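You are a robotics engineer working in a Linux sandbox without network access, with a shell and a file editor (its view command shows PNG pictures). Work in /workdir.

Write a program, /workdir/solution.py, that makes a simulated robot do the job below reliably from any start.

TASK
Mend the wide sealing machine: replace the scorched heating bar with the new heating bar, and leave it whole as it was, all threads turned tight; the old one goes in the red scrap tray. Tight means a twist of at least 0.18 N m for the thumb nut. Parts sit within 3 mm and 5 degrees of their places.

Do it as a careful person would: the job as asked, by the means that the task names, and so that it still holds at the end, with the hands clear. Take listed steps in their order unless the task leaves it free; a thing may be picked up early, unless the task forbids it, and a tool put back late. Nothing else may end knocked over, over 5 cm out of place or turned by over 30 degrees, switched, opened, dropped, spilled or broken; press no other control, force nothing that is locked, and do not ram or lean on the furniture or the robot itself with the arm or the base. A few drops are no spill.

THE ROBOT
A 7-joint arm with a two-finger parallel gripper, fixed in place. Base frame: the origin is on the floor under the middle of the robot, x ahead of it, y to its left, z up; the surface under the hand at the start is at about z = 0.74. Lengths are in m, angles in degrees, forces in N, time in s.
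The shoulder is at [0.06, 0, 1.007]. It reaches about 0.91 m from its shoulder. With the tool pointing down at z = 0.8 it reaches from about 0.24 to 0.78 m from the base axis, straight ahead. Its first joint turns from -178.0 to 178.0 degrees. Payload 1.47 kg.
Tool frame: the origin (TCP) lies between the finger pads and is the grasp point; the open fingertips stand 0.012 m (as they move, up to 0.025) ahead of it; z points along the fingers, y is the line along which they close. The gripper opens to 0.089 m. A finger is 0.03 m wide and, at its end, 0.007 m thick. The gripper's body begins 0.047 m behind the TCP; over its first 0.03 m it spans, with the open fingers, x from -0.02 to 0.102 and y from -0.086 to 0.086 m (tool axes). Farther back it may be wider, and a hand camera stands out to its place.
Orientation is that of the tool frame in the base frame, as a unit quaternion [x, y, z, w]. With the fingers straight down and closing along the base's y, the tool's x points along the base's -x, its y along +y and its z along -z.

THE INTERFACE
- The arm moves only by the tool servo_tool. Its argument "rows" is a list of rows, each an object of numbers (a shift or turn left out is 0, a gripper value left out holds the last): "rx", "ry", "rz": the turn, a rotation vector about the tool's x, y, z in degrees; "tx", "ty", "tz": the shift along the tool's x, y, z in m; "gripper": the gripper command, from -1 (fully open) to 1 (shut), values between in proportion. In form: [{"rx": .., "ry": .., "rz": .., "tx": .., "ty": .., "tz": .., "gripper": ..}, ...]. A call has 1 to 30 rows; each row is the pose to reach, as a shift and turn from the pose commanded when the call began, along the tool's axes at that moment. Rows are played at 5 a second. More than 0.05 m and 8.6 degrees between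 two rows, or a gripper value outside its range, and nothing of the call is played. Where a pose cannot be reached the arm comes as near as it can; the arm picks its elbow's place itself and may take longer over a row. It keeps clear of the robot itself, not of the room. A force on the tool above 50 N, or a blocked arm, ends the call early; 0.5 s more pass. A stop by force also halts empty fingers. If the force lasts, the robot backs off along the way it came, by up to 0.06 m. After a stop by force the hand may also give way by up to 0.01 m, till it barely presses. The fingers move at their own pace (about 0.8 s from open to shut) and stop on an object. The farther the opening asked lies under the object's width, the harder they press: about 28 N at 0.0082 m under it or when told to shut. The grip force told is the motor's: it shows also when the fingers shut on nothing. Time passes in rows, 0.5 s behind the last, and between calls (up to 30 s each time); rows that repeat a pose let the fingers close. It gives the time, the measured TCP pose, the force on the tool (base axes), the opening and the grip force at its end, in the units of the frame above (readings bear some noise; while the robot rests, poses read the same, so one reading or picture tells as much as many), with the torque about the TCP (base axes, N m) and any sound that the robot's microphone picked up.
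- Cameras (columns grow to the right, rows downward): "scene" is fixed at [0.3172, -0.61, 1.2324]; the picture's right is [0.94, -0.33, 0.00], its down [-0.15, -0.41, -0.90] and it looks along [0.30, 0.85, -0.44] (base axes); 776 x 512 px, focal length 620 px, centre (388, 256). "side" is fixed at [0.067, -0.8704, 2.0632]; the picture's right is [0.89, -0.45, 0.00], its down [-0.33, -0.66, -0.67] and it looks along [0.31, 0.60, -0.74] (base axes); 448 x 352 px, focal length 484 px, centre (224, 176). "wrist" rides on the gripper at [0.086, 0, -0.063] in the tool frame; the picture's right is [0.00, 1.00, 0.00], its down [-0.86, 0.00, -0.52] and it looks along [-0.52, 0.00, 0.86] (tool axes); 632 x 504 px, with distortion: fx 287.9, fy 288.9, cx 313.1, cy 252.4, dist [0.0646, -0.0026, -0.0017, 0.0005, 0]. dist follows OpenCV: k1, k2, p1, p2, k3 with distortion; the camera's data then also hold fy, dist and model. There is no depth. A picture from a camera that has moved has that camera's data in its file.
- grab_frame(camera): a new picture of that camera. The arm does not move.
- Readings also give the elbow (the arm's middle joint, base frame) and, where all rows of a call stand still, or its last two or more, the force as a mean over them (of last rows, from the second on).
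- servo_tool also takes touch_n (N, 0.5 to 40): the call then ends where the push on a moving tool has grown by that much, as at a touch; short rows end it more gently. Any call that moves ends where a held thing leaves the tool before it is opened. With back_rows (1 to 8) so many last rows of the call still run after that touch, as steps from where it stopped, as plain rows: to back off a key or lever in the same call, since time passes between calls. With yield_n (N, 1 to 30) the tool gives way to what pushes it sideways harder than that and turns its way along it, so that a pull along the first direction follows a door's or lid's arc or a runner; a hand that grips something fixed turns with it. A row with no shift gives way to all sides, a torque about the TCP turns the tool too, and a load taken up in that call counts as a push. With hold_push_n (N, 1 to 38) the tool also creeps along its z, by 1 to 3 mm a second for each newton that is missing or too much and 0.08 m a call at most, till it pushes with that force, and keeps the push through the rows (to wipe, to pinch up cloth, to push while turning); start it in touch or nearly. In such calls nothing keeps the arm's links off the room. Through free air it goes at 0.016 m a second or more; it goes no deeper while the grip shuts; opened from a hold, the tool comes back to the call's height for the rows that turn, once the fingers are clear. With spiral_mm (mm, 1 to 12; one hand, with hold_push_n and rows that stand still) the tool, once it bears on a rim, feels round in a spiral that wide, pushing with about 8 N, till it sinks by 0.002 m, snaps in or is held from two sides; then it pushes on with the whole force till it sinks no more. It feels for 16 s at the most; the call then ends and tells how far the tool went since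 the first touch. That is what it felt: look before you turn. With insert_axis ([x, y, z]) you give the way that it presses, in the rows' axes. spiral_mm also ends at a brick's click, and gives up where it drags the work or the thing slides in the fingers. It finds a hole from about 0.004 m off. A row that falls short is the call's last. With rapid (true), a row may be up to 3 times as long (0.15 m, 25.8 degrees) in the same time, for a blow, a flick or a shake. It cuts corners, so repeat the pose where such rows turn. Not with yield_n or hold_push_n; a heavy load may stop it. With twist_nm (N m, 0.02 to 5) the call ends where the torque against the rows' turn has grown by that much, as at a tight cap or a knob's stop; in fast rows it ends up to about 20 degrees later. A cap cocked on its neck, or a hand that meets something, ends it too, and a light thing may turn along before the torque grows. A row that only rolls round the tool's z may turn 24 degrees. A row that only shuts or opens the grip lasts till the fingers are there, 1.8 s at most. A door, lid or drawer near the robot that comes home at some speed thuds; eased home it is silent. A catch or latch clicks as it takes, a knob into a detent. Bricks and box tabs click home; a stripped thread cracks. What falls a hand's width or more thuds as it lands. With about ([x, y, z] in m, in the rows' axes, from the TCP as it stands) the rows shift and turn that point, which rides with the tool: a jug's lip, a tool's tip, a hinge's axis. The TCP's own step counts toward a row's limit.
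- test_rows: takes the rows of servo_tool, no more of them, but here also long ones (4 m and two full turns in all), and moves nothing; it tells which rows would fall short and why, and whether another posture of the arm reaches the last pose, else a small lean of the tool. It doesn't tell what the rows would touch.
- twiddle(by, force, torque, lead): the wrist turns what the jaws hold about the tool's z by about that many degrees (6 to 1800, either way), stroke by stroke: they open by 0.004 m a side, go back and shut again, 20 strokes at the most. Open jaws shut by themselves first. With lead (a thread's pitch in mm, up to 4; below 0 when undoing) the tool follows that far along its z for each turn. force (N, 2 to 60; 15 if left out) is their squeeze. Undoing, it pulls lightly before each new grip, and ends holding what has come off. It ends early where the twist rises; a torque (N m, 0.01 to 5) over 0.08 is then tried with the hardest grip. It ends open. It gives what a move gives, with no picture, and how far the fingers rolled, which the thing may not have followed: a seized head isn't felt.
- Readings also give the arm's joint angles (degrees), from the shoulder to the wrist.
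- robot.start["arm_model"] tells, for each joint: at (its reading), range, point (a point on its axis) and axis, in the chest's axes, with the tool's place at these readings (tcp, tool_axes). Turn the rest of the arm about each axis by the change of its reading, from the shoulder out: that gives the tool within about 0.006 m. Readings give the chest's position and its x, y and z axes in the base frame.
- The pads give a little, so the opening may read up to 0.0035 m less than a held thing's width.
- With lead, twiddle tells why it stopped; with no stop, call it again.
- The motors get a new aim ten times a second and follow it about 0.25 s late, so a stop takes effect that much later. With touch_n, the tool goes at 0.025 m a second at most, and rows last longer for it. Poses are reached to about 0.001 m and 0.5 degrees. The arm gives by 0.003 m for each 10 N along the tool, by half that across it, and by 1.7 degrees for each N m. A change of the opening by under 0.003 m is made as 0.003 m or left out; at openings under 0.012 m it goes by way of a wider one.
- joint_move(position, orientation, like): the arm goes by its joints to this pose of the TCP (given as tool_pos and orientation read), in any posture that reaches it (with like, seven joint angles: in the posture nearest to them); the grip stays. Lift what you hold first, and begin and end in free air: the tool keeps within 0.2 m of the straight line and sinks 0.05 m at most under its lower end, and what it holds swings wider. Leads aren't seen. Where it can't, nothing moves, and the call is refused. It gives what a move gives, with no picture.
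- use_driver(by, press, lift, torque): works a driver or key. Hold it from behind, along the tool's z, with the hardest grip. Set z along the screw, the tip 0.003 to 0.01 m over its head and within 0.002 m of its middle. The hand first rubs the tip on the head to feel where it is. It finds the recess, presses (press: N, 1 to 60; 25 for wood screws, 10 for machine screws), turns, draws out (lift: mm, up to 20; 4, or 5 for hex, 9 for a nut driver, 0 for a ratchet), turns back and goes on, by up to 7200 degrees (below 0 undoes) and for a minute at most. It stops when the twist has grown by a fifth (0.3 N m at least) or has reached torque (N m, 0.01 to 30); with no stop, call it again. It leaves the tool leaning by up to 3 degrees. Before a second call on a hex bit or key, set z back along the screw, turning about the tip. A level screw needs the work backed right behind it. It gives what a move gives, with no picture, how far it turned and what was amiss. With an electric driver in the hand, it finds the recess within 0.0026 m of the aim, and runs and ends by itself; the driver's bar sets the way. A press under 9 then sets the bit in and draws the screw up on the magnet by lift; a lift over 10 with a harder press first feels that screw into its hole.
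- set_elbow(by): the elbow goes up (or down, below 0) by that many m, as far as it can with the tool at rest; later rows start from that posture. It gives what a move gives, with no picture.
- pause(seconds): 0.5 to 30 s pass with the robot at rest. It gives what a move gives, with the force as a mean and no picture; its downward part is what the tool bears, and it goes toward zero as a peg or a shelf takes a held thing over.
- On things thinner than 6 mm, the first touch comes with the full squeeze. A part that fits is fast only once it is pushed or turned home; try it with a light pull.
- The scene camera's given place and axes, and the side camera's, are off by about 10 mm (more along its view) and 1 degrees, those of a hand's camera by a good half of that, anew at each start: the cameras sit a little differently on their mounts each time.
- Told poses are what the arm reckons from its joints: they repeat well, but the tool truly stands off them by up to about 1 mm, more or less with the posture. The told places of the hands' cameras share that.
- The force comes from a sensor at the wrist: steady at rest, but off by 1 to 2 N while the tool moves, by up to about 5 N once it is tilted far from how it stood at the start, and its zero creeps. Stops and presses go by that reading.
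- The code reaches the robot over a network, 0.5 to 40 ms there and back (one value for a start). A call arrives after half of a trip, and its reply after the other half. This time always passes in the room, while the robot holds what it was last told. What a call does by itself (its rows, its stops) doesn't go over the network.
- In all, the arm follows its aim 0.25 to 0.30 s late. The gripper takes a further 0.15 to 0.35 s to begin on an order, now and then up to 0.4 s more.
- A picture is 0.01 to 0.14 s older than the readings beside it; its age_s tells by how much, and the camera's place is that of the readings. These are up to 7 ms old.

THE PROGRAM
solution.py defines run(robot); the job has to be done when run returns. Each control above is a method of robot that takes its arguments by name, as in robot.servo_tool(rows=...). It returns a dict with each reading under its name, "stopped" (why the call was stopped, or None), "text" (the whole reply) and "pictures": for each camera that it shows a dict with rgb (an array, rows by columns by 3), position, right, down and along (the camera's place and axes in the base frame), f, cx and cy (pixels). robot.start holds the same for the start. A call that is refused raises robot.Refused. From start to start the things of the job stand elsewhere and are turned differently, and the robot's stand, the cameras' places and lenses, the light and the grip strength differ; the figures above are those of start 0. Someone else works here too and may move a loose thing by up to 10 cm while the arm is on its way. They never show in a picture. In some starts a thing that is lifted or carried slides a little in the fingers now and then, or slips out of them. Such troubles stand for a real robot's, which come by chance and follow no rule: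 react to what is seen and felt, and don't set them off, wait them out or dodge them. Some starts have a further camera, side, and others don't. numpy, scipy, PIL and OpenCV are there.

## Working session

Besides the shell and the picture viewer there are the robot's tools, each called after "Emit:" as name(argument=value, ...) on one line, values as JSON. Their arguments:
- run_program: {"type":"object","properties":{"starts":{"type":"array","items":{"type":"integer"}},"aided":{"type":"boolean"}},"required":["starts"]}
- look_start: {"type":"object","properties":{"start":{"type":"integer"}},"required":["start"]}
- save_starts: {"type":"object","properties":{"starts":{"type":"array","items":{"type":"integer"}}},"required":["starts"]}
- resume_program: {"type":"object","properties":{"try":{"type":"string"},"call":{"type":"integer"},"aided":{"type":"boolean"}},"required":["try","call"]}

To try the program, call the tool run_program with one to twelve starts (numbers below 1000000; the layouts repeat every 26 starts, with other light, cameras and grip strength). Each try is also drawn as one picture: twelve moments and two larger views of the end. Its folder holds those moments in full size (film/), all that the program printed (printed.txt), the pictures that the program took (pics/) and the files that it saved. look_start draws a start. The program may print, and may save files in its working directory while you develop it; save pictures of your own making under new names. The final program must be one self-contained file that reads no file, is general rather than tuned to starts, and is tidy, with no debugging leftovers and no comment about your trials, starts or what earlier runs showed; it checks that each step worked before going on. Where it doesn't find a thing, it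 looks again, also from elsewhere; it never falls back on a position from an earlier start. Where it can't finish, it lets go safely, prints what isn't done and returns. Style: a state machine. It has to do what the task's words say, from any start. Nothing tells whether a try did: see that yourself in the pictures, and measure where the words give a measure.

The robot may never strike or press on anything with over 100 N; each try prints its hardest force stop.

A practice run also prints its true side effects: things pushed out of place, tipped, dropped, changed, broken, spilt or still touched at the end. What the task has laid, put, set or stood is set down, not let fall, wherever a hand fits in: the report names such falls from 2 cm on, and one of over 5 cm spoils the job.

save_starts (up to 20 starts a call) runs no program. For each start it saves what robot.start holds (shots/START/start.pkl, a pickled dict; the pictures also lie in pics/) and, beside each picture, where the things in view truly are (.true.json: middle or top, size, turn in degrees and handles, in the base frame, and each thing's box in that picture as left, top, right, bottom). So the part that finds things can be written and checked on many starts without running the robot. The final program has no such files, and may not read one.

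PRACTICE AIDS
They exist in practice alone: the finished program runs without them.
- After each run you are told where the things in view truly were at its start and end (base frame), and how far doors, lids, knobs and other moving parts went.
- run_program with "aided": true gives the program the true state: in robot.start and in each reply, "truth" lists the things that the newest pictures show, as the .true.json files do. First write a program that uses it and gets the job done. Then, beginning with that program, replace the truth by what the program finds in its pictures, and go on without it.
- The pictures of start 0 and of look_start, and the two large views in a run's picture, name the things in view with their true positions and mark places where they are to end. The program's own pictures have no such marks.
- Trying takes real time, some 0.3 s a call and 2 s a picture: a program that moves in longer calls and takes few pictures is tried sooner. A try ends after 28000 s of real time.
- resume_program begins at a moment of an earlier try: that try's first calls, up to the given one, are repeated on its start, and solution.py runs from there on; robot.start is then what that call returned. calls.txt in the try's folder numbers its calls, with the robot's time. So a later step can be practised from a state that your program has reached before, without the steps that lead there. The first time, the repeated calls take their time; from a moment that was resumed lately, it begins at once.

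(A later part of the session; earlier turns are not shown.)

Emit:
run_program(starts=[113,114,115,116,117,118,119,120,121,122,123,124], aided=true)

```text
start 113: the program ran to its end; ended at 1354 s after 656 calls; force stops 0; side effects: none; picture: runs/030_start113/film.png
truly, at the start (base frame, m): new heating bar middle [0.651, -0.202, 0.751], turned -41.0 degrees; thumb nut middle [0.58, 0.198, 0.817], turned -90.0 degrees; thumb nut middle [0.58, -0.038, 0.817], turned -90.0 degrees; scorched heating bar middle [0.58, 0.08, 0.801], turned -90.0 degrees; scrap tray top [0.64, 0.35, 0.744], turned -90.0 degrees; soy cracker pack middle [0.529, -0.353, 0.767], turned -16.0 degrees; bar rest middle [0.63, -0.195, 0.746], turned 0.0 degrees; shrimp cracker pack middle [0.61, -0.353, 0.767], turned 95.0 degrees; press bar middle [0.699, 0.08, 0.908], turned to 100.0 degrees (shut 0.0, open 100.0); soy cracker pack middle [0.529, -0.434, 0.767], turned -53.0 degrees; soy cracker pack middle [0.691, -0.353, 0.767], turned -154.0 degrees; seaweed cracker pack middle [0.61, -0.434, 0.767], turned 58.0 degrees
truly, at the end (base frame, m): new heating bar middle [0.58, 0.081, 0.801], turned -90.0 degrees; thumb nut middle [0.58, -0.038, 0.817], turned -24.0 degrees; thumb nut middle [0.58, 0.198, 0.817], turned -19.0 degrees; scorched heating bar middle [0.64, 0.348, 0.75], turned 1.0 degrees; scrap tray top [0.64, 0.35, 0.744], turned -90.0 degrees; press bar middle [0.699, 0.08, 0.908], turned to 100.0 degrees (shut 0.0, open 100.0); leaflet middle [0.916, 0.028, 0.873], turned -89.0 degrees; red scrap tray middle [0.64, 0.35, 0.754], turned -90.0 degrees; bar rest middle [0.629, -0.196, 0.746], turned 0.0 degrees
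truly, parts that move: press bar turns from 0 (shut) to 100 (open) degrees: 100 at the start, 100 to 100 on the way, 100 at the end
DROP 86 park_nut [-0.093 -0.09   0.121]
park_nut: the held thing has left the fingers
park_nut: the held thing has left the fingers
DROP 192 scrap_old_bar [-0.084  0.036  0.142]
scrap_old_bar: the held thing has left the fingers
take_bar: something is in the fingers' way
DROP 274 seat_new_bar [-0.077 -0.232  0.142]
seat_new_bar: the held thing has left the fingers
take_nut: a thumb nut has gone from its place
take_nut: a thumb nut has gone from its place
DROP 382 start_nut [-0.031 -0.104  0.121]
start_nut: the held thing has left the fingers
Thumb nut 1 is tight at 0.34 N m.
start_nut: the held thing has left the fingers
take_nut: a thumb nut has gone from its place
start_nut: the nut has slid in the fingers
Thumb nut 2 is tight at 0.40 N m.
Done: the old bar is in the scrap tray, the new one is in its place, and both nuts are tight.
real 2362 calls 656 sim 1353.5

start 114: the program ran to its end; ended at 1043 s after 474 calls; force stops 0; side effects: none; picture: runs/030_start114/film.png
truly, at the start (base frame, m): new heating bar middle [0.628, -0.299, 0.746], turned -180.0 degrees; thumb nut middle [0.53, 0.148, 0.817], turned -90.0 degrees; thumb nut middle [0.53, -0.088, 0.817], turned -90.0 degrees; scorched heating bar middle [0.53, 0.03, 0.801], turned -90.0 degrees; scrap tray top [0.59, 0.3, 0.744], turned -90.0 degrees; soy cracker pack middle [0.479, -0.403, 0.767], turned -16.0 degrees; shrimp cracker pack middle [0.56, -0.403, 0.767], turned 95.0 degrees; soy cracker pack middle [0.479, -0.484, 0.767], turned -53.0 degrees; seaweed cracker pack middle [0.56, -0.484, 0.767], turned 58.0 degrees; bar rest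 middle [0.58, -0.245, 0.746], turned 0.0 degrees; soy cracker pack middle [0.641, -0.403, 0.767], turned -154.0 degrees; seaweed cracker pack middle [0.479, -0.565, 0.767], turned -90.0 degrees; seaweed cracker pack middle [0.641, -0.484, 0.767], turned 169.0 degrees; soy cracker pack middle [0.56, -0.565, 0.767], turned 21.0 degrees; seaweed cracker pack middle [0.641, -0.565, 0.767], turned 132.0 degrees
truly, at the end (base frame, m): new heating bar middle [0.53, 0.03, 0.801], turned -90.0 degrees; thumb nut middle [0.53, 0.148, 0.817], turned -76.0 degrees; thumb nut middle [0.53, -0.088, 0.817], turned -85.0 degrees; scorched heating bar middle [0.591, 0.302, 0.75], turned 179.0 degrees; scrap tray top [0.59, 0.3, 0.744], turned -90.0 degrees; press bar middle [0.649, 0.03, 0.908], turned to 100.0 degrees (shut 0.0, open 100.0); leaflet middle [0.805, 0.004, 0.873], turned -88.0 degrees; red scrap tray middle [0.59, 0.3, 0.754], turned -90.0 degrees; bar rest middle [0.58, -0.245, 0.746], turned 0.0 degrees
truly, parts that move: press bar turns from 0 (shut) to 100 (open) degrees: 100 at the start, 100 to 100 on the way, 100 at the end
DROP 83 park_nut [-0.093 -0.091  0.121]
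park_nut: the held thing has left the fingers
DROP 181 scrap_old_bar [-0.084  0.034  0.144]
scrap_old_bar: the held thing has left the fingers
scrap_old_bar: the old bar doesn't lie in the tray
DROP 257 seat_new_bar [-0.021 -0.036  0.143]
seat_new_bar: the held thing has left the fingers
take_nut: a thumb nut has gone from its place
DROP 330 start_nut [-0.047 -0.099  0.121]
start_nut: the held thing has left the fingers
Thumb nut 1 is tight at 0.32 N m.
Thumb nut 2 is tight at 0.43 N m.
Done: the old bar is in the scrap tray, the new one is in its place, and both nuts are tight.
real 1847 calls 474 sim 1042.6

start 115: the program ran to its end; ended at 1158 s after 550 calls; force stops 0; side effects: none; picture: runs/030_start115/film.png
truly, at the start (base frame, m): new heating bar middle [0.594, -0.279, 0.755], turned -162.0 degrees; thumb nut middle [0.58, 0.098, 0.817], turned -90.0 degrees; thumb nut middle [0.58, -0.138, 0.817], turned -90.0 degrees; scorched heating bar middle [0.58, -0.02, 0.801], turned -90.0 degrees; scrap tray top [0.64, 0.25, 0.744], turned -90.0 degrees; press bar middle [0.699, -0.02, 0.908], turned to 100.0 degrees (shut 0.0, open 100.0)
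truly, at the end (base frame, m): new heating bar middle [0.58, -0.02, 0.801], turned 90.0 degrees; thumb nut middle [0.58, 0.098, 0.817], turned 29.0 degrees; thumb nut middle [0.58, -0.138, 0.817], turned 28.0 degrees; scorched heating bar middle [0.64, 0.251, 0.75], turned -1.0 degrees; scrap tray top [0.64, 0.25, 0.744], turned -90.0 degrees; press bar middle [0.699, -0.02, 0.908], turned to 100.0 degrees (shut 0.0, open 100.0); leaflet middle [0.893, -0.043, 0.873], turned -99.0 degrees; red scrap tray middle [0.64, 0.25, 0.754], turned -90.0 degrees; bar rest middle [0.618, -0.298, 0.746], turned -14.0 degrees
truly, parts that move: press bar turns from 0 (shut) to 100 (open) degrees: 100 at the start, 100 to 100 on the way, 100 at the end
DROP 84 park_nut [-0.07  -0.118  0.12 ]
park_nut: the held thing has left the fingers
DROP 183 scrap_old_bar [-0.083  0.036  0.141]
scrap_old_bar: the held thing has left the fingers
DROP 233 seat_new_bar [-0.144 -0.281  0.141]
seat_new_bar: the held thing has left the fingers
lower_new_bar: the new bar isn't home
take_nut: a thumb nut has gone from its place
DROP 348 start_nut [-0.047 -0.098  0.121]
start_nut: the held thing has left the fingers
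Thumb nut 1 is tight at 0.32 N m.
take_nut: a thumb nut has gone from its place
Thumb nut 2 is tight at 0.34 N m.
Done: the old bar is in the scrap tray, the new one is in its place, and both nuts are tight.
real 1990 calls 550 sim 1157.8

start 116: the program ran to its end; ended at 1048 s after 539 calls; force stops 0; side effects: none; picture: runs/030_start116/film.png
truly, at the start (base frame, m): new heating bar middle [0.586, -0.179, 0.753], turned -143.0 degrees; thumb nut middle [0.53, 0.148, 0.817], turned -90.0 degrees; thumb nut middle [0.53, -0.088, 0.817], turned -90.0 degrees; scorched heating bar middle [0.53, 0.03, 0.801], turned -90.0 degrees; scrap tray top [0.59, 0.3, 0.744], turned -90.0 degrees; press bar middle [0.649, 0.03, 0.908], turned to 100.0 degrees (shut 0.0, open 100.0); bar rest middle [0.58, -0.245, 0.746], turned 0.0 degrees; soy cracker pack middle [0.479, -0.403, 0.767], turned -16.0 degrees; shrimp cracker pack middle [0.56, -0.403, 0.767], turned 95.0 degrees; soy cracker pack middle [0.479, -0.484, 0.767], turned -53.0 degrees; soy cracker pack middle [0.641, -0.403, 0.767], turned -154.0 degrees; seaweed cracker pack middle [0.56, -0.484, 0.767], turned 58.0 degrees
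truly, at the end (base frame, m): new heating bar middle [0.53, 0.03, 0.801], turned -90.0 degrees; thumb nut middle [0.53, 0.148, 0.817], turned -57.0 degrees; thumb nut middle [0.53, -0.088, 0.817], turned -92.0 degrees; scorched heating bar middle [0.591, 0.298, 0.75], turned 179.0 degrees; scrap tray top [0.59, 0.3, 0.744], turned -90.0 degrees; press bar middle [0.649, 0.03, 0.908], turned to 100.0 degrees (shut 0.0, open 100.0); leaflet middle [0.836, -0.017, 0.873], turned -85.0 degrees; red scrap tray middle [0.59, 0.3, 0.754], turned -90.0 degrees; bar rest middle [0.58, -0.245, 0.746], turned 0.0 degrees
truly, parts that move: press bar turns from 0 (shut) to 100 (open) degrees: 100 at the start, 100 to 100 on the way, 100 at the end
DROP 86 park_nut [-0.07  -0.119  0.12 ]
park_nut: the held thing has left the fingers
DROP 199 scrap_old_bar [-0.104  0.034  0.142]
scrap_old_bar: the held thing has left the fingers
DROP 259 seat_new_bar [-0.089 -0.066  0.142]
seat_new_bar: the held thing has left the fingers
take_nut: a thumb nut has gone from its place
DROP 352 start_nut [-0.03  -0.084  0.121]
start_nut: the held thing has left the fingers
start_nut: the nut has slid in the fingers
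Thumb nut 1 is tight at 0.33 N m.
Thumb nut 2 is tight at 0.35 N m.
Done: the old bar is in the scrap tray, the new one is in its place, and both nuts are tight.
real 1704 calls 539 sim 1048.4

start 117: the program ran to its end; ended at 634 s after 279 calls; force stops 0; side effects: seal bar old was dropped, not set down; picture: runs/030_start117/film.png
truly, at the start (base frame, m): new heating bar middle [0.553, -0.064, 0.746], turned -169.0 degrees; thumb nut middle [0.58, 0.248, 0.817], turned -90.0 degrees; thumb nut middle [0.58, 0.012, 0.817], turned -90.0 degrees; scorched heating bar middle [0.58, 0.13, 0.801], turned -90.0 degrees; scrap tray top [0.64, 0.4, 0.744], turned -90.0 degrees; press bar middle [0.699, 0.13, 0.908], turned to 100.0 degrees (shut 0.0, open 100.0); bar rest middle [0.63, -0.145, 0.746], turned 0.0 degrees; soy cracker pack middle [0.529, -0.303, 0.767], turned -16.0 degrees; shrimp cracker pack middle [0.61, -0.303, 0.767], turned 95.0 degrees
truly, at the end (base frame, m): new heating bar middle [0.461, 0.013, 0.746], turned -102.0 degrees; thumb nut middle [0.471, 0.2, 0.75], turned -114.0 degrees; thumb nut middle [0.409, 0.076, 0.75], turned -19.0 degrees; scorched heating bar middle [0.64, 0.401, 0.75], turned -1.0 degrees; scrap tray top [0.64, 0.4, 0.744], turned -90.0 degrees; press bar middle [0.699, 0.13, 0.908], turned to 100.0 degrees (shut 0.0, open 100.0); bar rest middle [0.63, -0.145, 0.746], turned 0.0 degrees; soy cracker pack middle [0.529, -0.303, 0.767], turned -16.0 degrees; shrimp cracker pack middle [0.61, -0.303, 0.767], turned 95.0 degrees; soy cracker pack middle [0.691, -0.303, 0.767], turned -154.0 degrees; soy cracker pack middle [0.529, -0.384, 0.767], turned -53.0 degrees; seaweed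 cracker pack middle [0.61, -0.384, 0.767], turned 58.0 degrees
truly, parts that move: press bar turns from 0 (shut) to 100 (open) degrees: 100 at the start, 100 to 100 on the way, 100 at the end
DROP 88 park_nut [-0.093 -0.09   0.121]
park_nut: the held thing has left the fingers
DROP 190 scrap_old_bar [0.025 0.27  0.143]
scrap_old_bar: the held thing has left the fingers
DROP 234 seat_new_bar [-0.106 -0.134  0.141]
seat_new_bar: the held thing has left the fingers
take_bar: the new bar lies face down
take_bar: the new bar lies face down
take_bar: the new bar lies face down
take_bar: the new bar lies face down
take_bar: the new bar lies face down
take_bar: the new bar lies face down
take_bar: the new bar lies face down
Not done: the new bar on the studs; both thumb nuts tight; the last inspection
real 1247 calls 279 sim 634.0

start 118: the program ran to its end; ended at 639 s after 287 calls; force stops 0; side effects: none; picture: runs/030_start118/film.png
truly, at the start (base frame, m): new heating bar middle [0.548, -0.251, 0.758], turned -15.0 degrees; thumb nut middle [0.53, 0.148, 0.817], turned -90.0 degrees; thumb nut middle [0.53, -0.088, 0.817], turned -90.0 degrees; scorched heating bar middle [0.53, 0.03, 0.801], turned -90.0 degrees; scrap tray top [0.59, 0.3, 0.744], turned -90.0 degrees; press bar middle [0.649, 0.03, 0.908], turned to 100.0 degrees (shut 0.0, open 100.0); red scrap tray middle [0.59, 0.3, 0.754], turned -90.0 degrees
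truly, at the end (base frame, m): new heating bar middle [0.491, -0.232, 0.75], turned -50.0 degrees; thumb nut middle [0.42, 0.1, 0.75], turned -117.0 degrees; thumb nut middle [0.421, -0.04, 0.75], turned -141.0 degrees; scorched heating bar middle [0.591, 0.302, 0.75], turned 1.0 degrees; scrap tray top [0.59, 0.3, 0.744], turned -90.0 degrees; bar rest middle [0.565, -0.267, 0.746], turned 13.0 degrees; soy cracker pack middle [0.479, -0.403, 0.767], turned -16.0 degrees; shrimp cracker pack middle [0.56, -0.403, 0.767], turned 95.0 degrees; soy cracker pack middle [0.641, -0.403, 0.767], turned -154.0 degrees; soy cracker pack middle [0.479, -0.484, 0.767], turned -53.0 degrees; seaweed cracker pack middle [0.56, -0.484, 0.767], turned 58.0 degrees; press bar middle [0.649, 0.03, 0.908], turned to 100.0 degrees (shut 0.0, open 100.0); seaweed cracker pack middle [0.641, -0.484, 0.767], turned 169.0 degrees; seaweed cracker pack middle [0.479, -0.565, 0.767], turned -90.0 degrees; soy cracker pack middle [0.56, -0.565, 0.767], turned 21.0 degrees; seaweed cracker pack middle [0.641, -0.565, 0.767], turned 132.0 degrees
truly, parts that move: press bar turns from 0 (shut) to 100 (open) degrees: 100 at the start, 100 to 100 on the way, 100 at the end
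DROP 79 park_nut [-0.069 -0.119  0.12 ]
park_nut: the held thing has left the fingers
DROP 179 scrap_old_bar [-0.083  0.034  0.142]
scrap_old_bar: the held thing has left the fingers
DROP 224 seat_new_bar [-0.069 -0.286  0.145]
seat_new_bar: the held thing has left the fingers
seat_new_bar: the held thing has left the fingers
take_bar: the new bar lies face down
take_bar: the new bar lies face down
take_bar: the new bar lies face down
take_bar: the new bar lies face down
take_bar: the new bar lies face down
take_bar: the new bar lies face down
take_bar: the new bar lies face down
Not done: the new bar on the studs; both thumb nuts tight; the last inspection
real 1230 calls 287 sim 638.9

start 119: the program ran to its end; ended at 1160 s after 556 calls; force stops 0; side effects: none; picture: runs/030_start119/film.png
truly, at the start (base frame, m): new heating bar middle [0.437, -0.083, 0.746], turned -1.0 degrees; thumb nut middle [0.53, 0.248, 0.817], turned -90.0 degrees; thumb nut middle [0.53, 0.012, 0.817], turned -90.0 degrees; scorched heating bar middle [0.53, 0.13, 0.801], turned -90.0 degrees; scrap tray top [0.59, 0.4, 0.744], turned -90.0 degrees; red scrap tray middle [0.59, 0.4, 0.754], turned -90.0 degrees
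truly, at the end (base frame, m): new heating bar middle [0.53, 0.129, 0.801], turned -90.0 degrees; thumb nut middle [0.53, 0.248, 0.817], turned 32.0 degrees; thumb nut middle [0.53, 0.012, 0.817], turned -26.0 degrees; scorched heating bar middle [0.59, 0.398, 0.75], turned 1.0 degrees; scrap tray top [0.59, 0.4, 0.744], turned -90.0 degrees; press bar middle [0.649, 0.13, 0.908], turned to 100.0 degrees (shut 0.0, open 100.0); leaflet middle [0.866, 0.072, 0.873], turned -89.0 degrees; red scrap tray middle [0.59, 0.4, 0.754], turned -90.0 degrees; bar rest middle [0.58, -0.145, 0.746], turned 0.0 degrees
truly, parts that move: press bar turns from 0 (shut) to 100 (open) degrees: 100 at the start, 100 to 100 on the way, 100 at the end
DROP 85 park_nut [-0.069 -0.118  0.12 ]
park_nut: the held thing has left the fingers
DROP 211 scrap_old_bar [-0.104  0.036  0.141]
scrap_old_bar: the held thing has left the fingers
DROP 270 seat_new_bar [ 0.001 -0.034  0.14 ]
seat_new_bar: the held thing has left the fingers
take_nut: a thumb nut has gone from its place
DROP 351 start_nut [-0.03  -0.104  0.12 ]
start_nut: the held thing has left the fingers
Thumb nut 1 is tight at 0.32 N m.
take_nut: a thumb nut has gone from its place
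Thumb nut 2 is tight at 0.33 N m.
Done: the old bar is in the scrap tray, the new one is in its place, and both nuts are tight.
real 2030 calls 556 sim 1160.1

start 120: the program ran to its end; ended at 1043 s after 453 calls; force stops 0; side effects: none; picture: runs/030_start120/film.png
truly, at the start (base frame, m): new heating bar middle [0.538, -0.283, 0.746], turned -176.0 degrees; thumb nut middle [0.53, 0.198, 0.817], turned -90.0 degrees; thumb nut middle [0.53, -0.038, 0.817], turned -90.0 degrees; scorched heating bar middle [0.53, 0.08, 0.801], turned -90.0 degrees; scrap tray top [0.59, 0.35, 0.744], turned -90.0 degrees; press bar middle [0.649, 0.08, 0.908], turned to 100.0 degrees (shut 0.0, open 100.0); red scrap tray middle [0.59, 0.35, 0.754], turned -90.0 degrees; bar rest middle [0.58, -0.195, 0.746], turned 0.0 degrees; leaflet middle [0.864, 0.056, 0.873], turned -90.0 degrees
truly, at the end (base frame, m): new heating bar middle [0.538, -0.283, 0.746], turned -176.0 degrees; thumb nut middle [0.53, 0.198, 0.817], turned -90.0 degrees; thumb nut middle [0.002, -0.171, 0.059], turned -126.0 degrees; scorched heating bar middle [0.53, 0.08, 0.801], turned -90.0 degrees; scrap tray top [0.59, 0.35, 0.744], turned -90.0 degrees; red scrap tray middle [0.59, 0.35, 0.754], turned -90.0 degrees; press bar middle [0.649, 0.08, 0.908], turned to 100.0 degrees (shut 0.0, open 100.0)
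truly, parts that move: press bar turns from 0 (shut) to 100 (open) degrees: 100 at the start, 100 to 100 on the way, 100 at the end
DROP 84 park_nut [-0.069 -0.118  0.121]
park_nut: the held thing has left the fingers
  joint_move refused 119 it found no way there; nothing moved
find_nut: a thumb nut wasn't found
find_nut: a thumb nut wasn't found
find_nut: a thumb nut wasn't found
find_nut: a thumb nut wasn't found
find_nut: a thumb nut wasn't found
find_nut: a thumb nut wasn't found
find_nut: a thumb nut wasn't found
Not done: the old bar in the scrap tray; the new bar on the studs; both thumb nuts tight; the last inspection
real 2155 calls 453 sim 1043.0

start 121: the program ran to its end; ended at 1021 s after 447 calls; force stops 0; side effects: seal nut is still touched; picture: runs/030_start121/film.png
truly, at the start (base frame, m): new heating bar middle [0.63, -0.112, 0.752], turned -134.0 degrees; thumb nut middle [0.53, 0.248, 0.817], turned -90.0 degrees; thumb nut middle [0.53, 0.012, 0.817], turned -90.0 degrees; scorched heating bar middle [0.53, 0.13, 0.801], turned -90.0 degrees; scrap tray top [0.59, 0.4, 0.744], turned -90.0 degrees; soy cracker pack middle [0.479, -0.303, 0.767], turned -16.0 degrees; shrimp cracker pack middle [0.56, -0.303, 0.767], turned 95.0 degrees; soy cracker pack middle [0.479, -0.384, 0.767], turned -53.0 degrees; bar rest middle [0.611, -0.157, 0.746], turned 26.0 degrees; seaweed cracker pack middle [0.56, -0.384, 0.767], turned 58.0 degrees; soy cracker pack middle [0.641, -0.303, 0.767], turned -154.0 degrees; seaweed cracker pack middle [0.479, -0.465, 0.767], turned -90.0 degrees; seaweed cracker pack middle [0.641, -0.384, 0.767], turned 169.0 degrees; soy cracker pack middle [0.56, -0.465, 0.767], turned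 21.0 degrees; press bar middle [0.649, 0.13, 0.908], turned to 100.0 degrees (shut 0.0, open 100.0); seaweed cracker pack middle [0.641, -0.465, 0.767], turned 132.0 degrees
truly, at the end (base frame, m): new heating bar middle [0.63, -0.112, 0.752], turned -134.0 degrees; thumb nut middle [0.53, 0.248, 0.817], turned -90.0 degrees; thumb nut middle [0.148, 0.03, 0.753], turned 1.0 degrees; scorched heating bar middle [0.53, 0.13, 0.801], turned -90.0 degrees; scrap tray top [0.59, 0.4, 0.744], turned -90.0 degrees; red scrap tray middle [0.59, 0.4, 0.754], turned -90.0 degrees; press bar middle [0.649, 0.13, 0.908], turned to 100.0 degrees (shut 0.0, open 100.0)
truly, parts that move: press bar turns from 0 (shut) to 100 (open) degrees: 100 at the start, 100 to 100 on the way, 100 at the end
DROP 84 park_nut [-0.069 -0.118  0.12 ]
park_nut: the held thing has left the fingers
find_nut: a thumb nut wasn't found
find_nut: a thumb nut wasn't found
find_nut: a thumb nut wasn't found
drag: something is in the fingers' way
find_nut: a thumb nut wasn't found
find_nut: a thumb nut wasn't found
  joint_move refused 385 it found no way there; nothing moved
find_nut: a thumb nut wasn't found
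find_nut: a thumb nut wasn't found
Not done: the old bar in the scrap tray; the new bar on the studs; both thumb nuts tight; the last inspection
real 2105 calls 447 sim 1020.7

start 122: the program ran to its end; ended at 949 s after 480 calls; force stops 0; side effects: seal bar old was dropped, not set down; picture: runs/030_start122/film.png
truly, at the start (base frame, m): new heating bar middle [0.649, -0.333, 0.746], turned -176.0 degrees; thumb nut middle [0.53, 0.148, 0.817], turned -90.0 degrees; thumb nut middle [0.53, -0.088, 0.817], turned -90.0 degrees; scorched heating bar middle [0.53, 0.03, 0.801], turned -90.0 degrees; scrap tray top [0.59, 0.3, 0.744], turned -90.0 degrees; soy cracker pack middle [0.479, -0.403, 0.767], turned -16.0 degrees; soy cracker pack middle [0.479, -0.484, 0.767], turned -53.0 degrees; shrimp cracker pack middle [0.56, -0.403, 0.767], turned 95.0 degrees; seaweed cracker pack middle [0.56, -0.484, 0.767], turned 58.0 degrees; bar rest middle [0.58, -0.245, 0.746], turned 0.0 degrees; seaweed cracker pack middle [0.479, -0.565, 0.767], turned -90.0 degrees; soy cracker pack middle [0.641, -0.403, 0.767], turned -154.0 degrees; soy cracker pack middle [0.56, -0.565, 0.767], turned 21.0 degrees; seaweed cracker pack middle [0.641, -0.484, 0.767], turned 169.0 degrees; seaweed cracker pack middle [0.641, -0.565, 0.767], turned 132.0 degrees
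truly, at the end (base frame, m): new heating bar middle [0.53, 0.03, 0.801], turned -90.0 degrees; thumb nut middle [0.53, 0.148, 0.817], turned -80.0 degrees; thumb nut middle [0.53, -0.088, 0.817], turned -144.0 degrees; scorched heating bar middle [0.589, 0.301, 0.75], turned 1.0 degrees; scrap tray top [0.59, 0.3, 0.744], turned -90.0 degrees; press bar middle [0.649, 0.03, 0.908], turned to 100.0 degrees (shut 0.0, open 100.0); leaflet middle [0.785, -0.003, 0.873], turned -91.0 degrees; red scrap tray middle [0.59, 0.3, 0.754], turned -90.0 degrees; bar rest middle [0.58, -0.245, 0.746], turned 0.0 degrees
truly, parts that move: press bar turns from 0 (shut) to 100 (open) degrees: 100 at the start, 100 to 100 on the way, 100 at the end
DROP 83 park_nut [-0.093 -0.091  0.12 ]
park_nut: the held thing has left the fingers
DROP 214 scrap_old_bar [0.025 0.269 0.07 ]
scrap_old_bar: the held thing has left the fingers
DROP 261 seat_new_bar [-0.003 -0.033  0.114]
seat_new_bar: the held thing has left the fingers
DROP 308 start_nut [-0.017 -0.103  0.12 ]
start_nut: the held thing has left the fingers
Thumb nut 1 is tight at 0.36 N m.
Thumb nut 2 is tight at 0.40 N m.
Done: the old bar is in the scrap tray, the new one is in its place, and both nuts are tight.
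real 1633 calls 480 sim 948.5

start 123: the program ran to its end; ended at 932 s after 470 calls; force stops 0; side effects: none; picture: runs/030_start123/film.png
truly, at the start (base frame, m): new heating bar middle [0.605, -0.067, 0.746], turned 6.0 degrees; thumb nut middle [0.53, 0.248, 0.817], turned -90.0 degrees; thumb nut middle [0.53, 0.012, 0.817], turned -90.0 degrees; scorched heating bar middle [0.53, 0.13, 0.801], turned -90.0 degrees; scrap tray top [0.59, 0.4, 0.744], turned -90.0 degrees; press bar middle [0.649, 0.13, 0.908], turned to 100.0 degrees (shut 0.0, open 100.0)
truly, at the end (base frame, m): new heating bar middle [0.531, 0.131, 0.801], turned 90.0 degrees; thumb nut middle [0.53, 0.248, 0.817], turned -71.0 degrees; thumb nut middle [0.53, 0.012, 0.817], turned -78.0 degrees; scorched heating bar middle [0.589, 0.404, 0.75], turned -1.0 degrees; scrap tray top [0.59, 0.4, 0.744], turned -90.0 degrees; press bar middle [0.649, 0.13, 0.908], turned to 100.0 degrees (shut 0.0, open 100.0); leaflet middle [0.875, 0.137, 0.873], turned -91.0 degrees; red scrap tray middle [0.59, 0.4, 0.754], turned -90.0 degrees; bar rest middle [0.58, -0.145, 0.746], turned 0.0 degrees
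truly, parts that move: press bar turns from 0 (shut) to 100 (open) degrees: 100 at the start, 100 to 100 on the way, 100 at the end
DROP 85 park_nut [-0.099 -0.085  0.12 ]
park_nut: the held thing has left the fingers
move_nut: something is in the fingers' way
DROP 227 scrap_old_bar [-0.025  0.269  0.141]
scrap_old_bar: the held thing has left the fingers
DROP 273 seat_new_bar [-0.057 -0.202  0.142]
seat_new_bar: the held thing has left the fingers
take_bar: the heating bar isn't where it was
DROP 330 start_nut [-0.11  -0.004  0.109]
start_nut: the held thing has left the fingers
Thumb nut 1 is tight at 0.32 N m.
Thumb nut 2 is tight at 0.32 N m.
Done: the old bar is in the scrap tray, the new one is in its place, and both nuts are tight.
real 1589 calls 470 sim 932.2

start 124: the program ran to its end; ended at 1010 s after 527 calls; force stops 0; side effects: none; picture: runs/030_start124/film.png
truly, at the start (base frame, m): new heating bar middle [0.694, -0.28, 0.746], turned -177.0 degrees; thumb nut middle [0.63, 0.198, 0.817], turned -90.0 degrees; thumb nut middle [0.63, -0.038, 0.817], turned -90.0 degrees; scorched heating bar middle [0.63, 0.08, 0.801], turned -90.0 degrees; scrap tray top [0.69, 0.35, 0.744], turned -90.0 degrees; press bar middle [0.749, 0.08, 0.908], turned to 100.0 degrees (shut 0.0, open 100.0)
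truly, at the end (base frame, m): new heating bar middle [0.63, 0.08, 0.801], turned -90.0 degrees; thumb nut middle [0.63, 0.198, 0.817], turned 17.0 degrees; thumb nut middle [0.63, -0.038, 0.817], turned -118.0 degrees; scorched heating bar middle [0.688, 0.352, 0.75], turned -1.0 degrees; scrap tray top [0.69, 0.35, 0.744], turned -90.0 degrees; press bar middle [0.749, 0.08, 0.908], turned to 100.0 degrees (shut 0.0, open 100.0); leaflet middle [0.927, 0.027, 0.873], turned -81.0 degrees; red scrap tray middle [0.69, 0.35, 0.754], turned -90.0 degrees; bar rest middle [0.68, -0.195, 0.746], turned 0.0 degrees
truly, parts that move: press bar turns from 0 (shut) to 100 (open) degrees: 100 at the start, 100 to 100 on the way, 100 at the end
DROP 87 park_nut [-0.103 -0.077  0.121]
park_nut: the held thing has left the fingers
DROP 201 scrap_old_bar [-0.083  0.035  0.143]
scrap_old_bar: the held thing has left the fingers
DROP 246 seat_new_bar [-0.101 -0.268  0.14 ]
seat_new_bar: the held thing has left the fingers
DROP 298 start_nut [-0.111 -0.003  0.121]
start_nut: the held thing has left the fingers
Thumb nut 1 is tight at 0.34 N m.
take_nut: a thumb nut has gone from its place
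start_nut: the nut has slid in the fingers
Thumb nut 2 is tight at 0.36 N m.
Done: the old bar is in the scrap tray, the new one is in its place, and both nuts are tight.
real 1689 calls 527 sim 1010.4
```

```bash
cd /workdir; ls; wc -l src/*; cat mk.sh; cat src/a_base.py
```

```text
__pycache__
cal0.py
cal1.py
cal2.py
col.py
crop.py
d1.py
d2.py
dump.py
e1.py
e2.py
e3.py
e4.py
e5.py
e6.py
ed.py
explib.py
fb.py
hk_stop.py
jt.py
jt2.py
jt3.py
jt4.py
lg.py
lib.py
mk.sh
mkset.py
mont.py
mv.py
ncol.pkl
nsc_new.pkl
nsc_new.txt
nsc_old.pkl
nutset.pkl
off.py
op.py
p1.py
p2.py
p3.py
p4.py
p5.py
p6.py
pics
pl.py
rs.py
runs
sh.py
shots
snug.py
solution.py
src
src_v1
src_v2
src_v3
src_v4
src_v5
start0
t1.py
t2.py
t3.py
t4.py
t5.py
t6.py
t7.py
t8.py
t9.py
t_203.py
t_203b.py
t_body.py
t_cal.py
t_col.py
t_ev.py
t_hb.py
t_hb2.py
t_hb3.py
t_home.py
t_ncol.py
t_ncol2.py
t_nsc.py
t_nsc2.py
t_nut.py
t_nut2.py
t_park.py
t_sl.py
t_tum.py
t_tum2.py
tr.py
v
vis0.py
x1.py
z_stress.py
  307 src/a_base.py
  500 src/b_vision.py
  810 src/c_job.py
   79 src/z_dev.py
 1696 total
#!/bin/bash
cd /workdir; cat src/a_base.py src/b_vision.py src/c_job.py > lib.py; cat lib.py src/z_dev.py "$@" > solution.py; python3 -m py_compile solution.py
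"""Replace the scorched heating bar of the wide sealing machine.

A state machine: find the machine, calibrate the hand camera on its thumb nuts, undo and park the nuts,
lay the old bar in the scrap tray, set the new bar on the studs, run the nuts down tight, inspect.
A thing that has been moved or has slipped is looked for and taken again; a fallen nut is stood upright.
Lengths are in m, angles in degrees, forces in N, all in the base frame unless said otherwise.
"""
from collections import Counter
from contextlib import suppress
from dataclasses import dataclass, field, replace
from itertools import product

import cv2
import numpy as np
from scipy.ndimage import gaussian_filter1d
from scipy.optimize import least_squares
from scipy.spatial.transform import Rotation

UP = np.array([0.0, 0.0, 1.0])
TABLE_GUESS = 0.74

# The parts.
BAR_LENGTH, BAR_WIDTH, BAR_HEIGHT = 0.260, 0.024, 0.012
HOLE_OFFSET, HOLE_RADIUS, SLEEVE_OFFSET = 0.118, 0.00385, 0.100
SLEEVE_THICKNESS, BEVEL = 0.0003, 0.00015
NUT_RADIUS, NUT_HEIGHT, BORE_RADIUS = 0.0135, 0.020, 0.0032
COLLAR_RADIUS, COLLAR_HEIGHT, PITCH, THREAD = 0.008, 0.006, 0.001, 0.006
NUT_LEAN, LEANING_RISE = 46.0, 0.0125    # a nut that rests on the rims of collar and knob: its tilt, its middle's height
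TRAY_LENGTH, TRAY_WIDTH, TRAY_RIM, TRAY_FLOOR = 0.300, 0.100, 0.028, 0.004

# The machine: heights over the table, and its outline from the middle of the heating bar.
DECK, SEAT, STUD_TIP, NUT_TOP, PRESS_TOP = 0.052, 0.055, 0.079, 0.087, 0.190
FRONT, PRESS_FRONT, REAR, HALF_WIDTH = -0.035, 0.090, 0.115, 0.150

# The robot.
SHOULDER = np.array([0.06, 0.0, 1.007])
ARM_LENGTH, WRIST_STEP, HAND_LENGTH, NEAREST, WRIST_LIMIT = 0.638, 0.076, 0.247, 0.22, 172.0
FULL_OPENING, FINGERTIP, FINGER_WIDTH = 0.089, 0.025, 0.030
CAMERA = np.array([0.0862, 0.0, -0.063])
BODY_EDGE = np.array([0.0, 0.046, 0.050])    # where the gripper's body begins to hide the view, in the camera's axes
HAND_CORNERS = np.array([[0.11, 0.0, -0.06]] + [[x, y, -0.06] for x in (-0.04, 0.04) for y in (-0.08, 0.08)])

# The way of working.
NUT_GRIP = 0.0095            # TCP over the top of a held nut
BAR_GRIP = 0.0155            # TCP over the top of a held bar
BAR_OFFSET = 0.035           # grip this far from the bar's middle: one hole is then under the camera
NUT_PINCH = np.array([0.002, 0.0, 0.0225])    # the middle of a nut that is being turned over, in the tool's axes
PARKING = -0.11              # loose nuts stand this far behind the bar's place
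NUT_OPENING, BAR_OPENING = 0.037, 0.033
NUT_CARRY = STUD_TIP + 0.012    # the underside of a carried nut over the table
BAR_CARRY = STUD_TIP + 0.035    # that of a carried bar, with room for it to droop
SWING_HEIGHT = TABLE_GUESS + 0.36    # here the hand has room to swing while the arm changes its posture
TIGHT, TIGHT_ENOUGH = 0.32, 0.24    # N m: the twist aimed at, and the least taken if the pads slip sooner


class Failed(Exception):
    """A step can't be finished."""


def unit(vector):
    return vector / np.linalg.norm(vector)


def level(angle):
    """The level unit vector with this heading."""
    return np.array([np.cos(np.radians(angle)), np.sin(np.radians(angle)), 0.0])


def heading(vector):
    return np.degrees(np.arctan2(vector[1], vector[0]))


def wrap(angle):
    return (angle + 180.0) % 360.0 - 180.0


def gap(a, b):
    """The level distance between two points."""
    return float(np.linalg.norm((np.asarray(a) - b)[:2]))


def turn_matrix(vector):
    return Rotation.from_rotvec(vector, degrees=True).as_matrix()


def turn_vector(matrix):
    return Rotation.from_matrix(matrix).as_rotvec(degrees=True)


def wrist_angle(position, yaw):
    """Roughly the last joint's angle with the fingers down at this place and yaw."""
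    return 180.0 + heading(position - SHOULDER) - yaw


def wrist_yaws(position, yaw, margin=0.0):
    """The unwrapped values of a yaw that the last joint allows at this place."""
    return [y for y in yaw % 360.0 + np.array([-360.0, 0.0, 360.0]) if abs(wrist_angle(position, y)) < WRIST_LIMIT - margin]


def within_reach(position):
    """The nearest place at the same height that the arm reaches with the fingers down."""
    reach = WRIST_STEP + np.sqrt(ARM_LENGTH ** 2 - (position[2] + HAND_LENGTH - SHOULDER[2]) ** 2)
    outward = level(heading(position - SHOULDER))
    distance = gap(position, SHOULDER)
    return position + outward * (np.clip(distance, NEAREST, reach) - distance)


# ---------------------------------------------------------------------------------------------- the arm

@dataclass(frozen=True)
class Pose:
    """A tool pose: fingers down, leant (a rotation vector), then turned by yaw (unwrapped; at 0 the camera is towards the robot)."""
    position: np.ndarray
    yaw: float
    lean: np.ndarray = field(default_factory=lambda: np.zeros(3))

    @classmethod
    def from_axes(cls, position, axes, near_yaw):
        normal = np.cross(-UP, axes[:, 2])
        sine = np.linalg.norm(normal)
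        lean = normal / max(sine, 1e-12) * np.degrees(np.arctan2(sine, -axes[2, 2]))
        yaw = heading(-(turn_matrix(-lean) @ axes)[:, 0])
        return cls(np.array(position, float), near_yaw + wrap(yaw - near_yaw), turn_matrix(-UP * yaw) @ lean)

    @classmethod
    def tipped(cls, position, yaw, tip):
        """A pose leant about the fingers' closing line; a tip above 0 raises the camera."""
        return cls(position, yaw, np.array([0.0, tip, 0.0]))

    @property
    def axes(self):
        return turn_matrix(UP * self.yaw) @ turn_matrix(self.lean) @ np.diag([-1.0, 1.0, -1.0])

    @property
    def overreach(self):
        """How far the pose lies beyond the arm's reach; below 0 if within it."""
        fingers = self.axes[:, 2]
        wrist = self.position - HAND_LENGTH * fingers - SHOULDER
        return np.linalg.norm(wrist - WRIST_STEP * unit(wrist - (wrist @ fingers) * fingers)) - ARM_LENGTH

    def reachable(self):
        """The pose, with the fingers leant outwards as far as it takes to reach it."""
        pose = self
        for _ in range(12):
            if pose.overreach > 0:
                pose = pose.turned(2.0 * level(heading(self.position - SHOULDER) - 90), self.position)
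        return pose

    def shifted(self, shift):
        return replace(self, position=self.position + shift)

    def at_height(self, z):
        return self.shifted(UP * (z - self.position[2]))

    def raised(self, z):
        """The nearest pose at this height that the arm reaches."""
        return replace(self, position=within_reach(self.at_height(z).position)).reachable()

    def turned(self, rotation, about):
        """The pose after a turn (rotation vector) about a point."""
        matrix = turn_matrix(rotation)
        return Pose.from_axes(about + matrix @ (self.position - about), matrix @ self.axes, self.yaw + rotation[2])

    def towards(self, other, share):
        return Pose(self.position + share * (other.position - self.position),
                    self.yaw + share * (other.yaw - self.yaw), self.lean + share * (other.lean - self.lean))


class Arm:
    """Moves in base-frame poses, and keeps track of the pose that the robot was last told."""

    def __init__(self, robot):
        self.robot = robot
        self.reply = robot.start
        self.offset, self.pictures = np.zeros(3), 0
        self.aim = self.pose
        self.holding = False
        self.slipped = False

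    def picture(self):
        """A picture of the hand camera. Its told place also trims the constant offset of the tool's readings."""
        picture = self.robot.grab_frame(camera="wrist")["pictures"]["wrist"]
        self.pictures += 1
        change = (picture["position"] - self.pose.axes @ CAMERA - self.pose.position) / self.pictures
        self.offset = self.offset + change
        self.aim = self.aim.shifted(change)
        return picture

    @property
    def pose(self):
        position = self.reply["tool_pos"] + self.offset
        near_yaw = wrist_angle(position, self.reply["joint angles"][6])
        return Pose.from_axes(position, Rotation.from_quat(self.reply["orientation"]).as_matrix(), near_yaw)

    @property
    def twist(self):
        """The torque on the tool about the vertical; above 0 while it tightens a nut."""
        return self.reply["ft_torque"][2]

    @property
    def opening(self):
        return self.reply["grip_width"]

    @property
    def squeezing(self):
        return self.reply["finger_force"] > 3.0

    @property
    def contorted(self):
        """Whether the elbow has swung out, or the first joint has wound round towards its end."""
        bearing = heading(self.pose.position - SHOULDER)
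        return abs((self.reply["elbow"] - SHOULDER) @ level(bearing + 90)) > 0.1 or abs(self.reply["joint angles"][0] - bearing) > 70

    def straighten(self):
        """Rises, and changes to the posture with the elbow over the line from shoulder to hand."""
        self.glide(Pose(self.aim.position, self.aim.yaw).raised(SWING_HEIGHT))
        pose = self.pose
        like = [heading(pose.position - SHOULDER), 10.0, 0.0, 90.0, 0.0, 85.0, wrist_angle(pose.position, pose.yaw)]
        with suppress(self.robot.Refused):
            self.reply = self.robot.joint_move(position=(pose.position - self.offset).tolist(), like=np.round(like, 1).tolist(),
                                               orientation=Rotation.from_matrix(pose.axes).as_quat().tolist())
            self.aim = self.pose

    def play(self, steps, **options):
        """Plays (pose, opening or None) steps as the rows of one call; returns why it stopped, or None."""
        axes, width, rows = self.aim.axes, self.opening, []
        for pose, opening in steps:
            values = np.r_[axes.T @ (pose.position - self.aim.position), turn_vector(axes.T @ pose.axes)]
            rows.append(dict(zip(("tx", "ty", "tz", "rx", "ry", "rz"), np.round(values, 6).tolist())))
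            if opening is not None:
                rows[-1]["gripper"] = float(np.clip(1.0 - 2.0 * opening / FULL_OPENING, -1.0, 1.0))
        self.reply = self.robot.servo_tool(rows=rows, **options)
        stopped = self.reply["stopped"]
        self.aim = steps[-1][0]
        if stopped or "hold_push_n" in options or np.linalg.norm(self.aim.position - self.pose.position) > 0.015:
            self.aim = self.pose
        if self.holding and (self.opening < 0.008 or "left the tool" in (stopped or "")):
            self.holding, self.slipped = False, True
            raise Failed("the held thing has left the fingers")
        if self.holding and self.opening > width + 0.003:
            raise Failed("the held thing has been prised askew in the fingers")
        return stopped

    def glide(self, goal, step=0.04, opening=None, rest=1, **options):
        """A straight move, in as many calls as it takes; returns why it stopped, or None."""
        start = self.aim
        turn = abs(goal.yaw - start.yaw) + np.linalg.norm(goal.lean - start.lean)
        count = int(max(1, np.ceil(np.linalg.norm(goal.position - start.position) / step), np.ceil(turn / 8.0)))
        steps = [(start.towards(goal, (i + 1) / count), opening) for i in range(count)] + [(goal, opening)] * rest
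        for first in range(0, len(steps), 30):
            stopped = self.play(steps[first:first + 30], **options)
            if stopped:
                return stopped
        return None

    def is_at(self, goal):
        return np.linalg.norm(self.pose.position - goal.position) < 0.008 and abs(self.pose.yaw - goal.yaw) < 3

    def go(self, goal, step=0.04, opening=None):
        """A move through free air that has to arrive."""
        for _ in range(2):
            stopped = self.glide(goal, step, opening)
            if self.is_at(goal):
                self.aim = self.aim.towards(self.pose, 0.3)
                return
            if stopped and "force" in stopped:
                break
        raise Failed(f"the arm didn't get to {np.round(goal.position, 3)} ({stopped})")

    def travel(self, goal, height, opening, straighten=True):
        """Takes the empty hand up to a height, across, and down to the goal."""
        over = goal.raised(max(height, goal.position[2]))
        if self.aim.position[2] < over.position[2] - 0.003:
            self.go(self.aim.raised(over.position[2]))
        self.glide(over, opening=opening)
        if straighten and self.contorted:
            self.straighten()
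        if not self.is_at(over):
            self.go(over, opening=opening)
        if over.position[2] > goal.position[2] + 0.001:
            self.go(goal)

    def feel_to(self, goal, force, slack=0.0015):
        """A slow move that ends at a touch; tells whether the goal was reached."""
        for _ in range(3):
            before = self.pose.position
            stopped = self.glide(goal, step=0.004, touch_n=force)
            if not stopped or np.linalg.norm(self.pose.position - goal.position) < slack:
                return True
            if np.linalg.norm(self.pose.position - before) < 0.001:
                break
        return False

    def grips(self, width):
        return -0.0035 < self.opening - width < 0.0015

    def take(self, width):
        """Shuts the fingers on a loose thing of this width."""
        self.play([(self.aim, 0.0), (self.aim, None)])
        if not self.grips(width):
            raise Failed("the fingers have no good hold on what they were to take")
        self.holding = True

    def release(self, opening):
        self.holding = self.slipped = False
        self.play([(self.aim, opening), (self.aim, None)])
```

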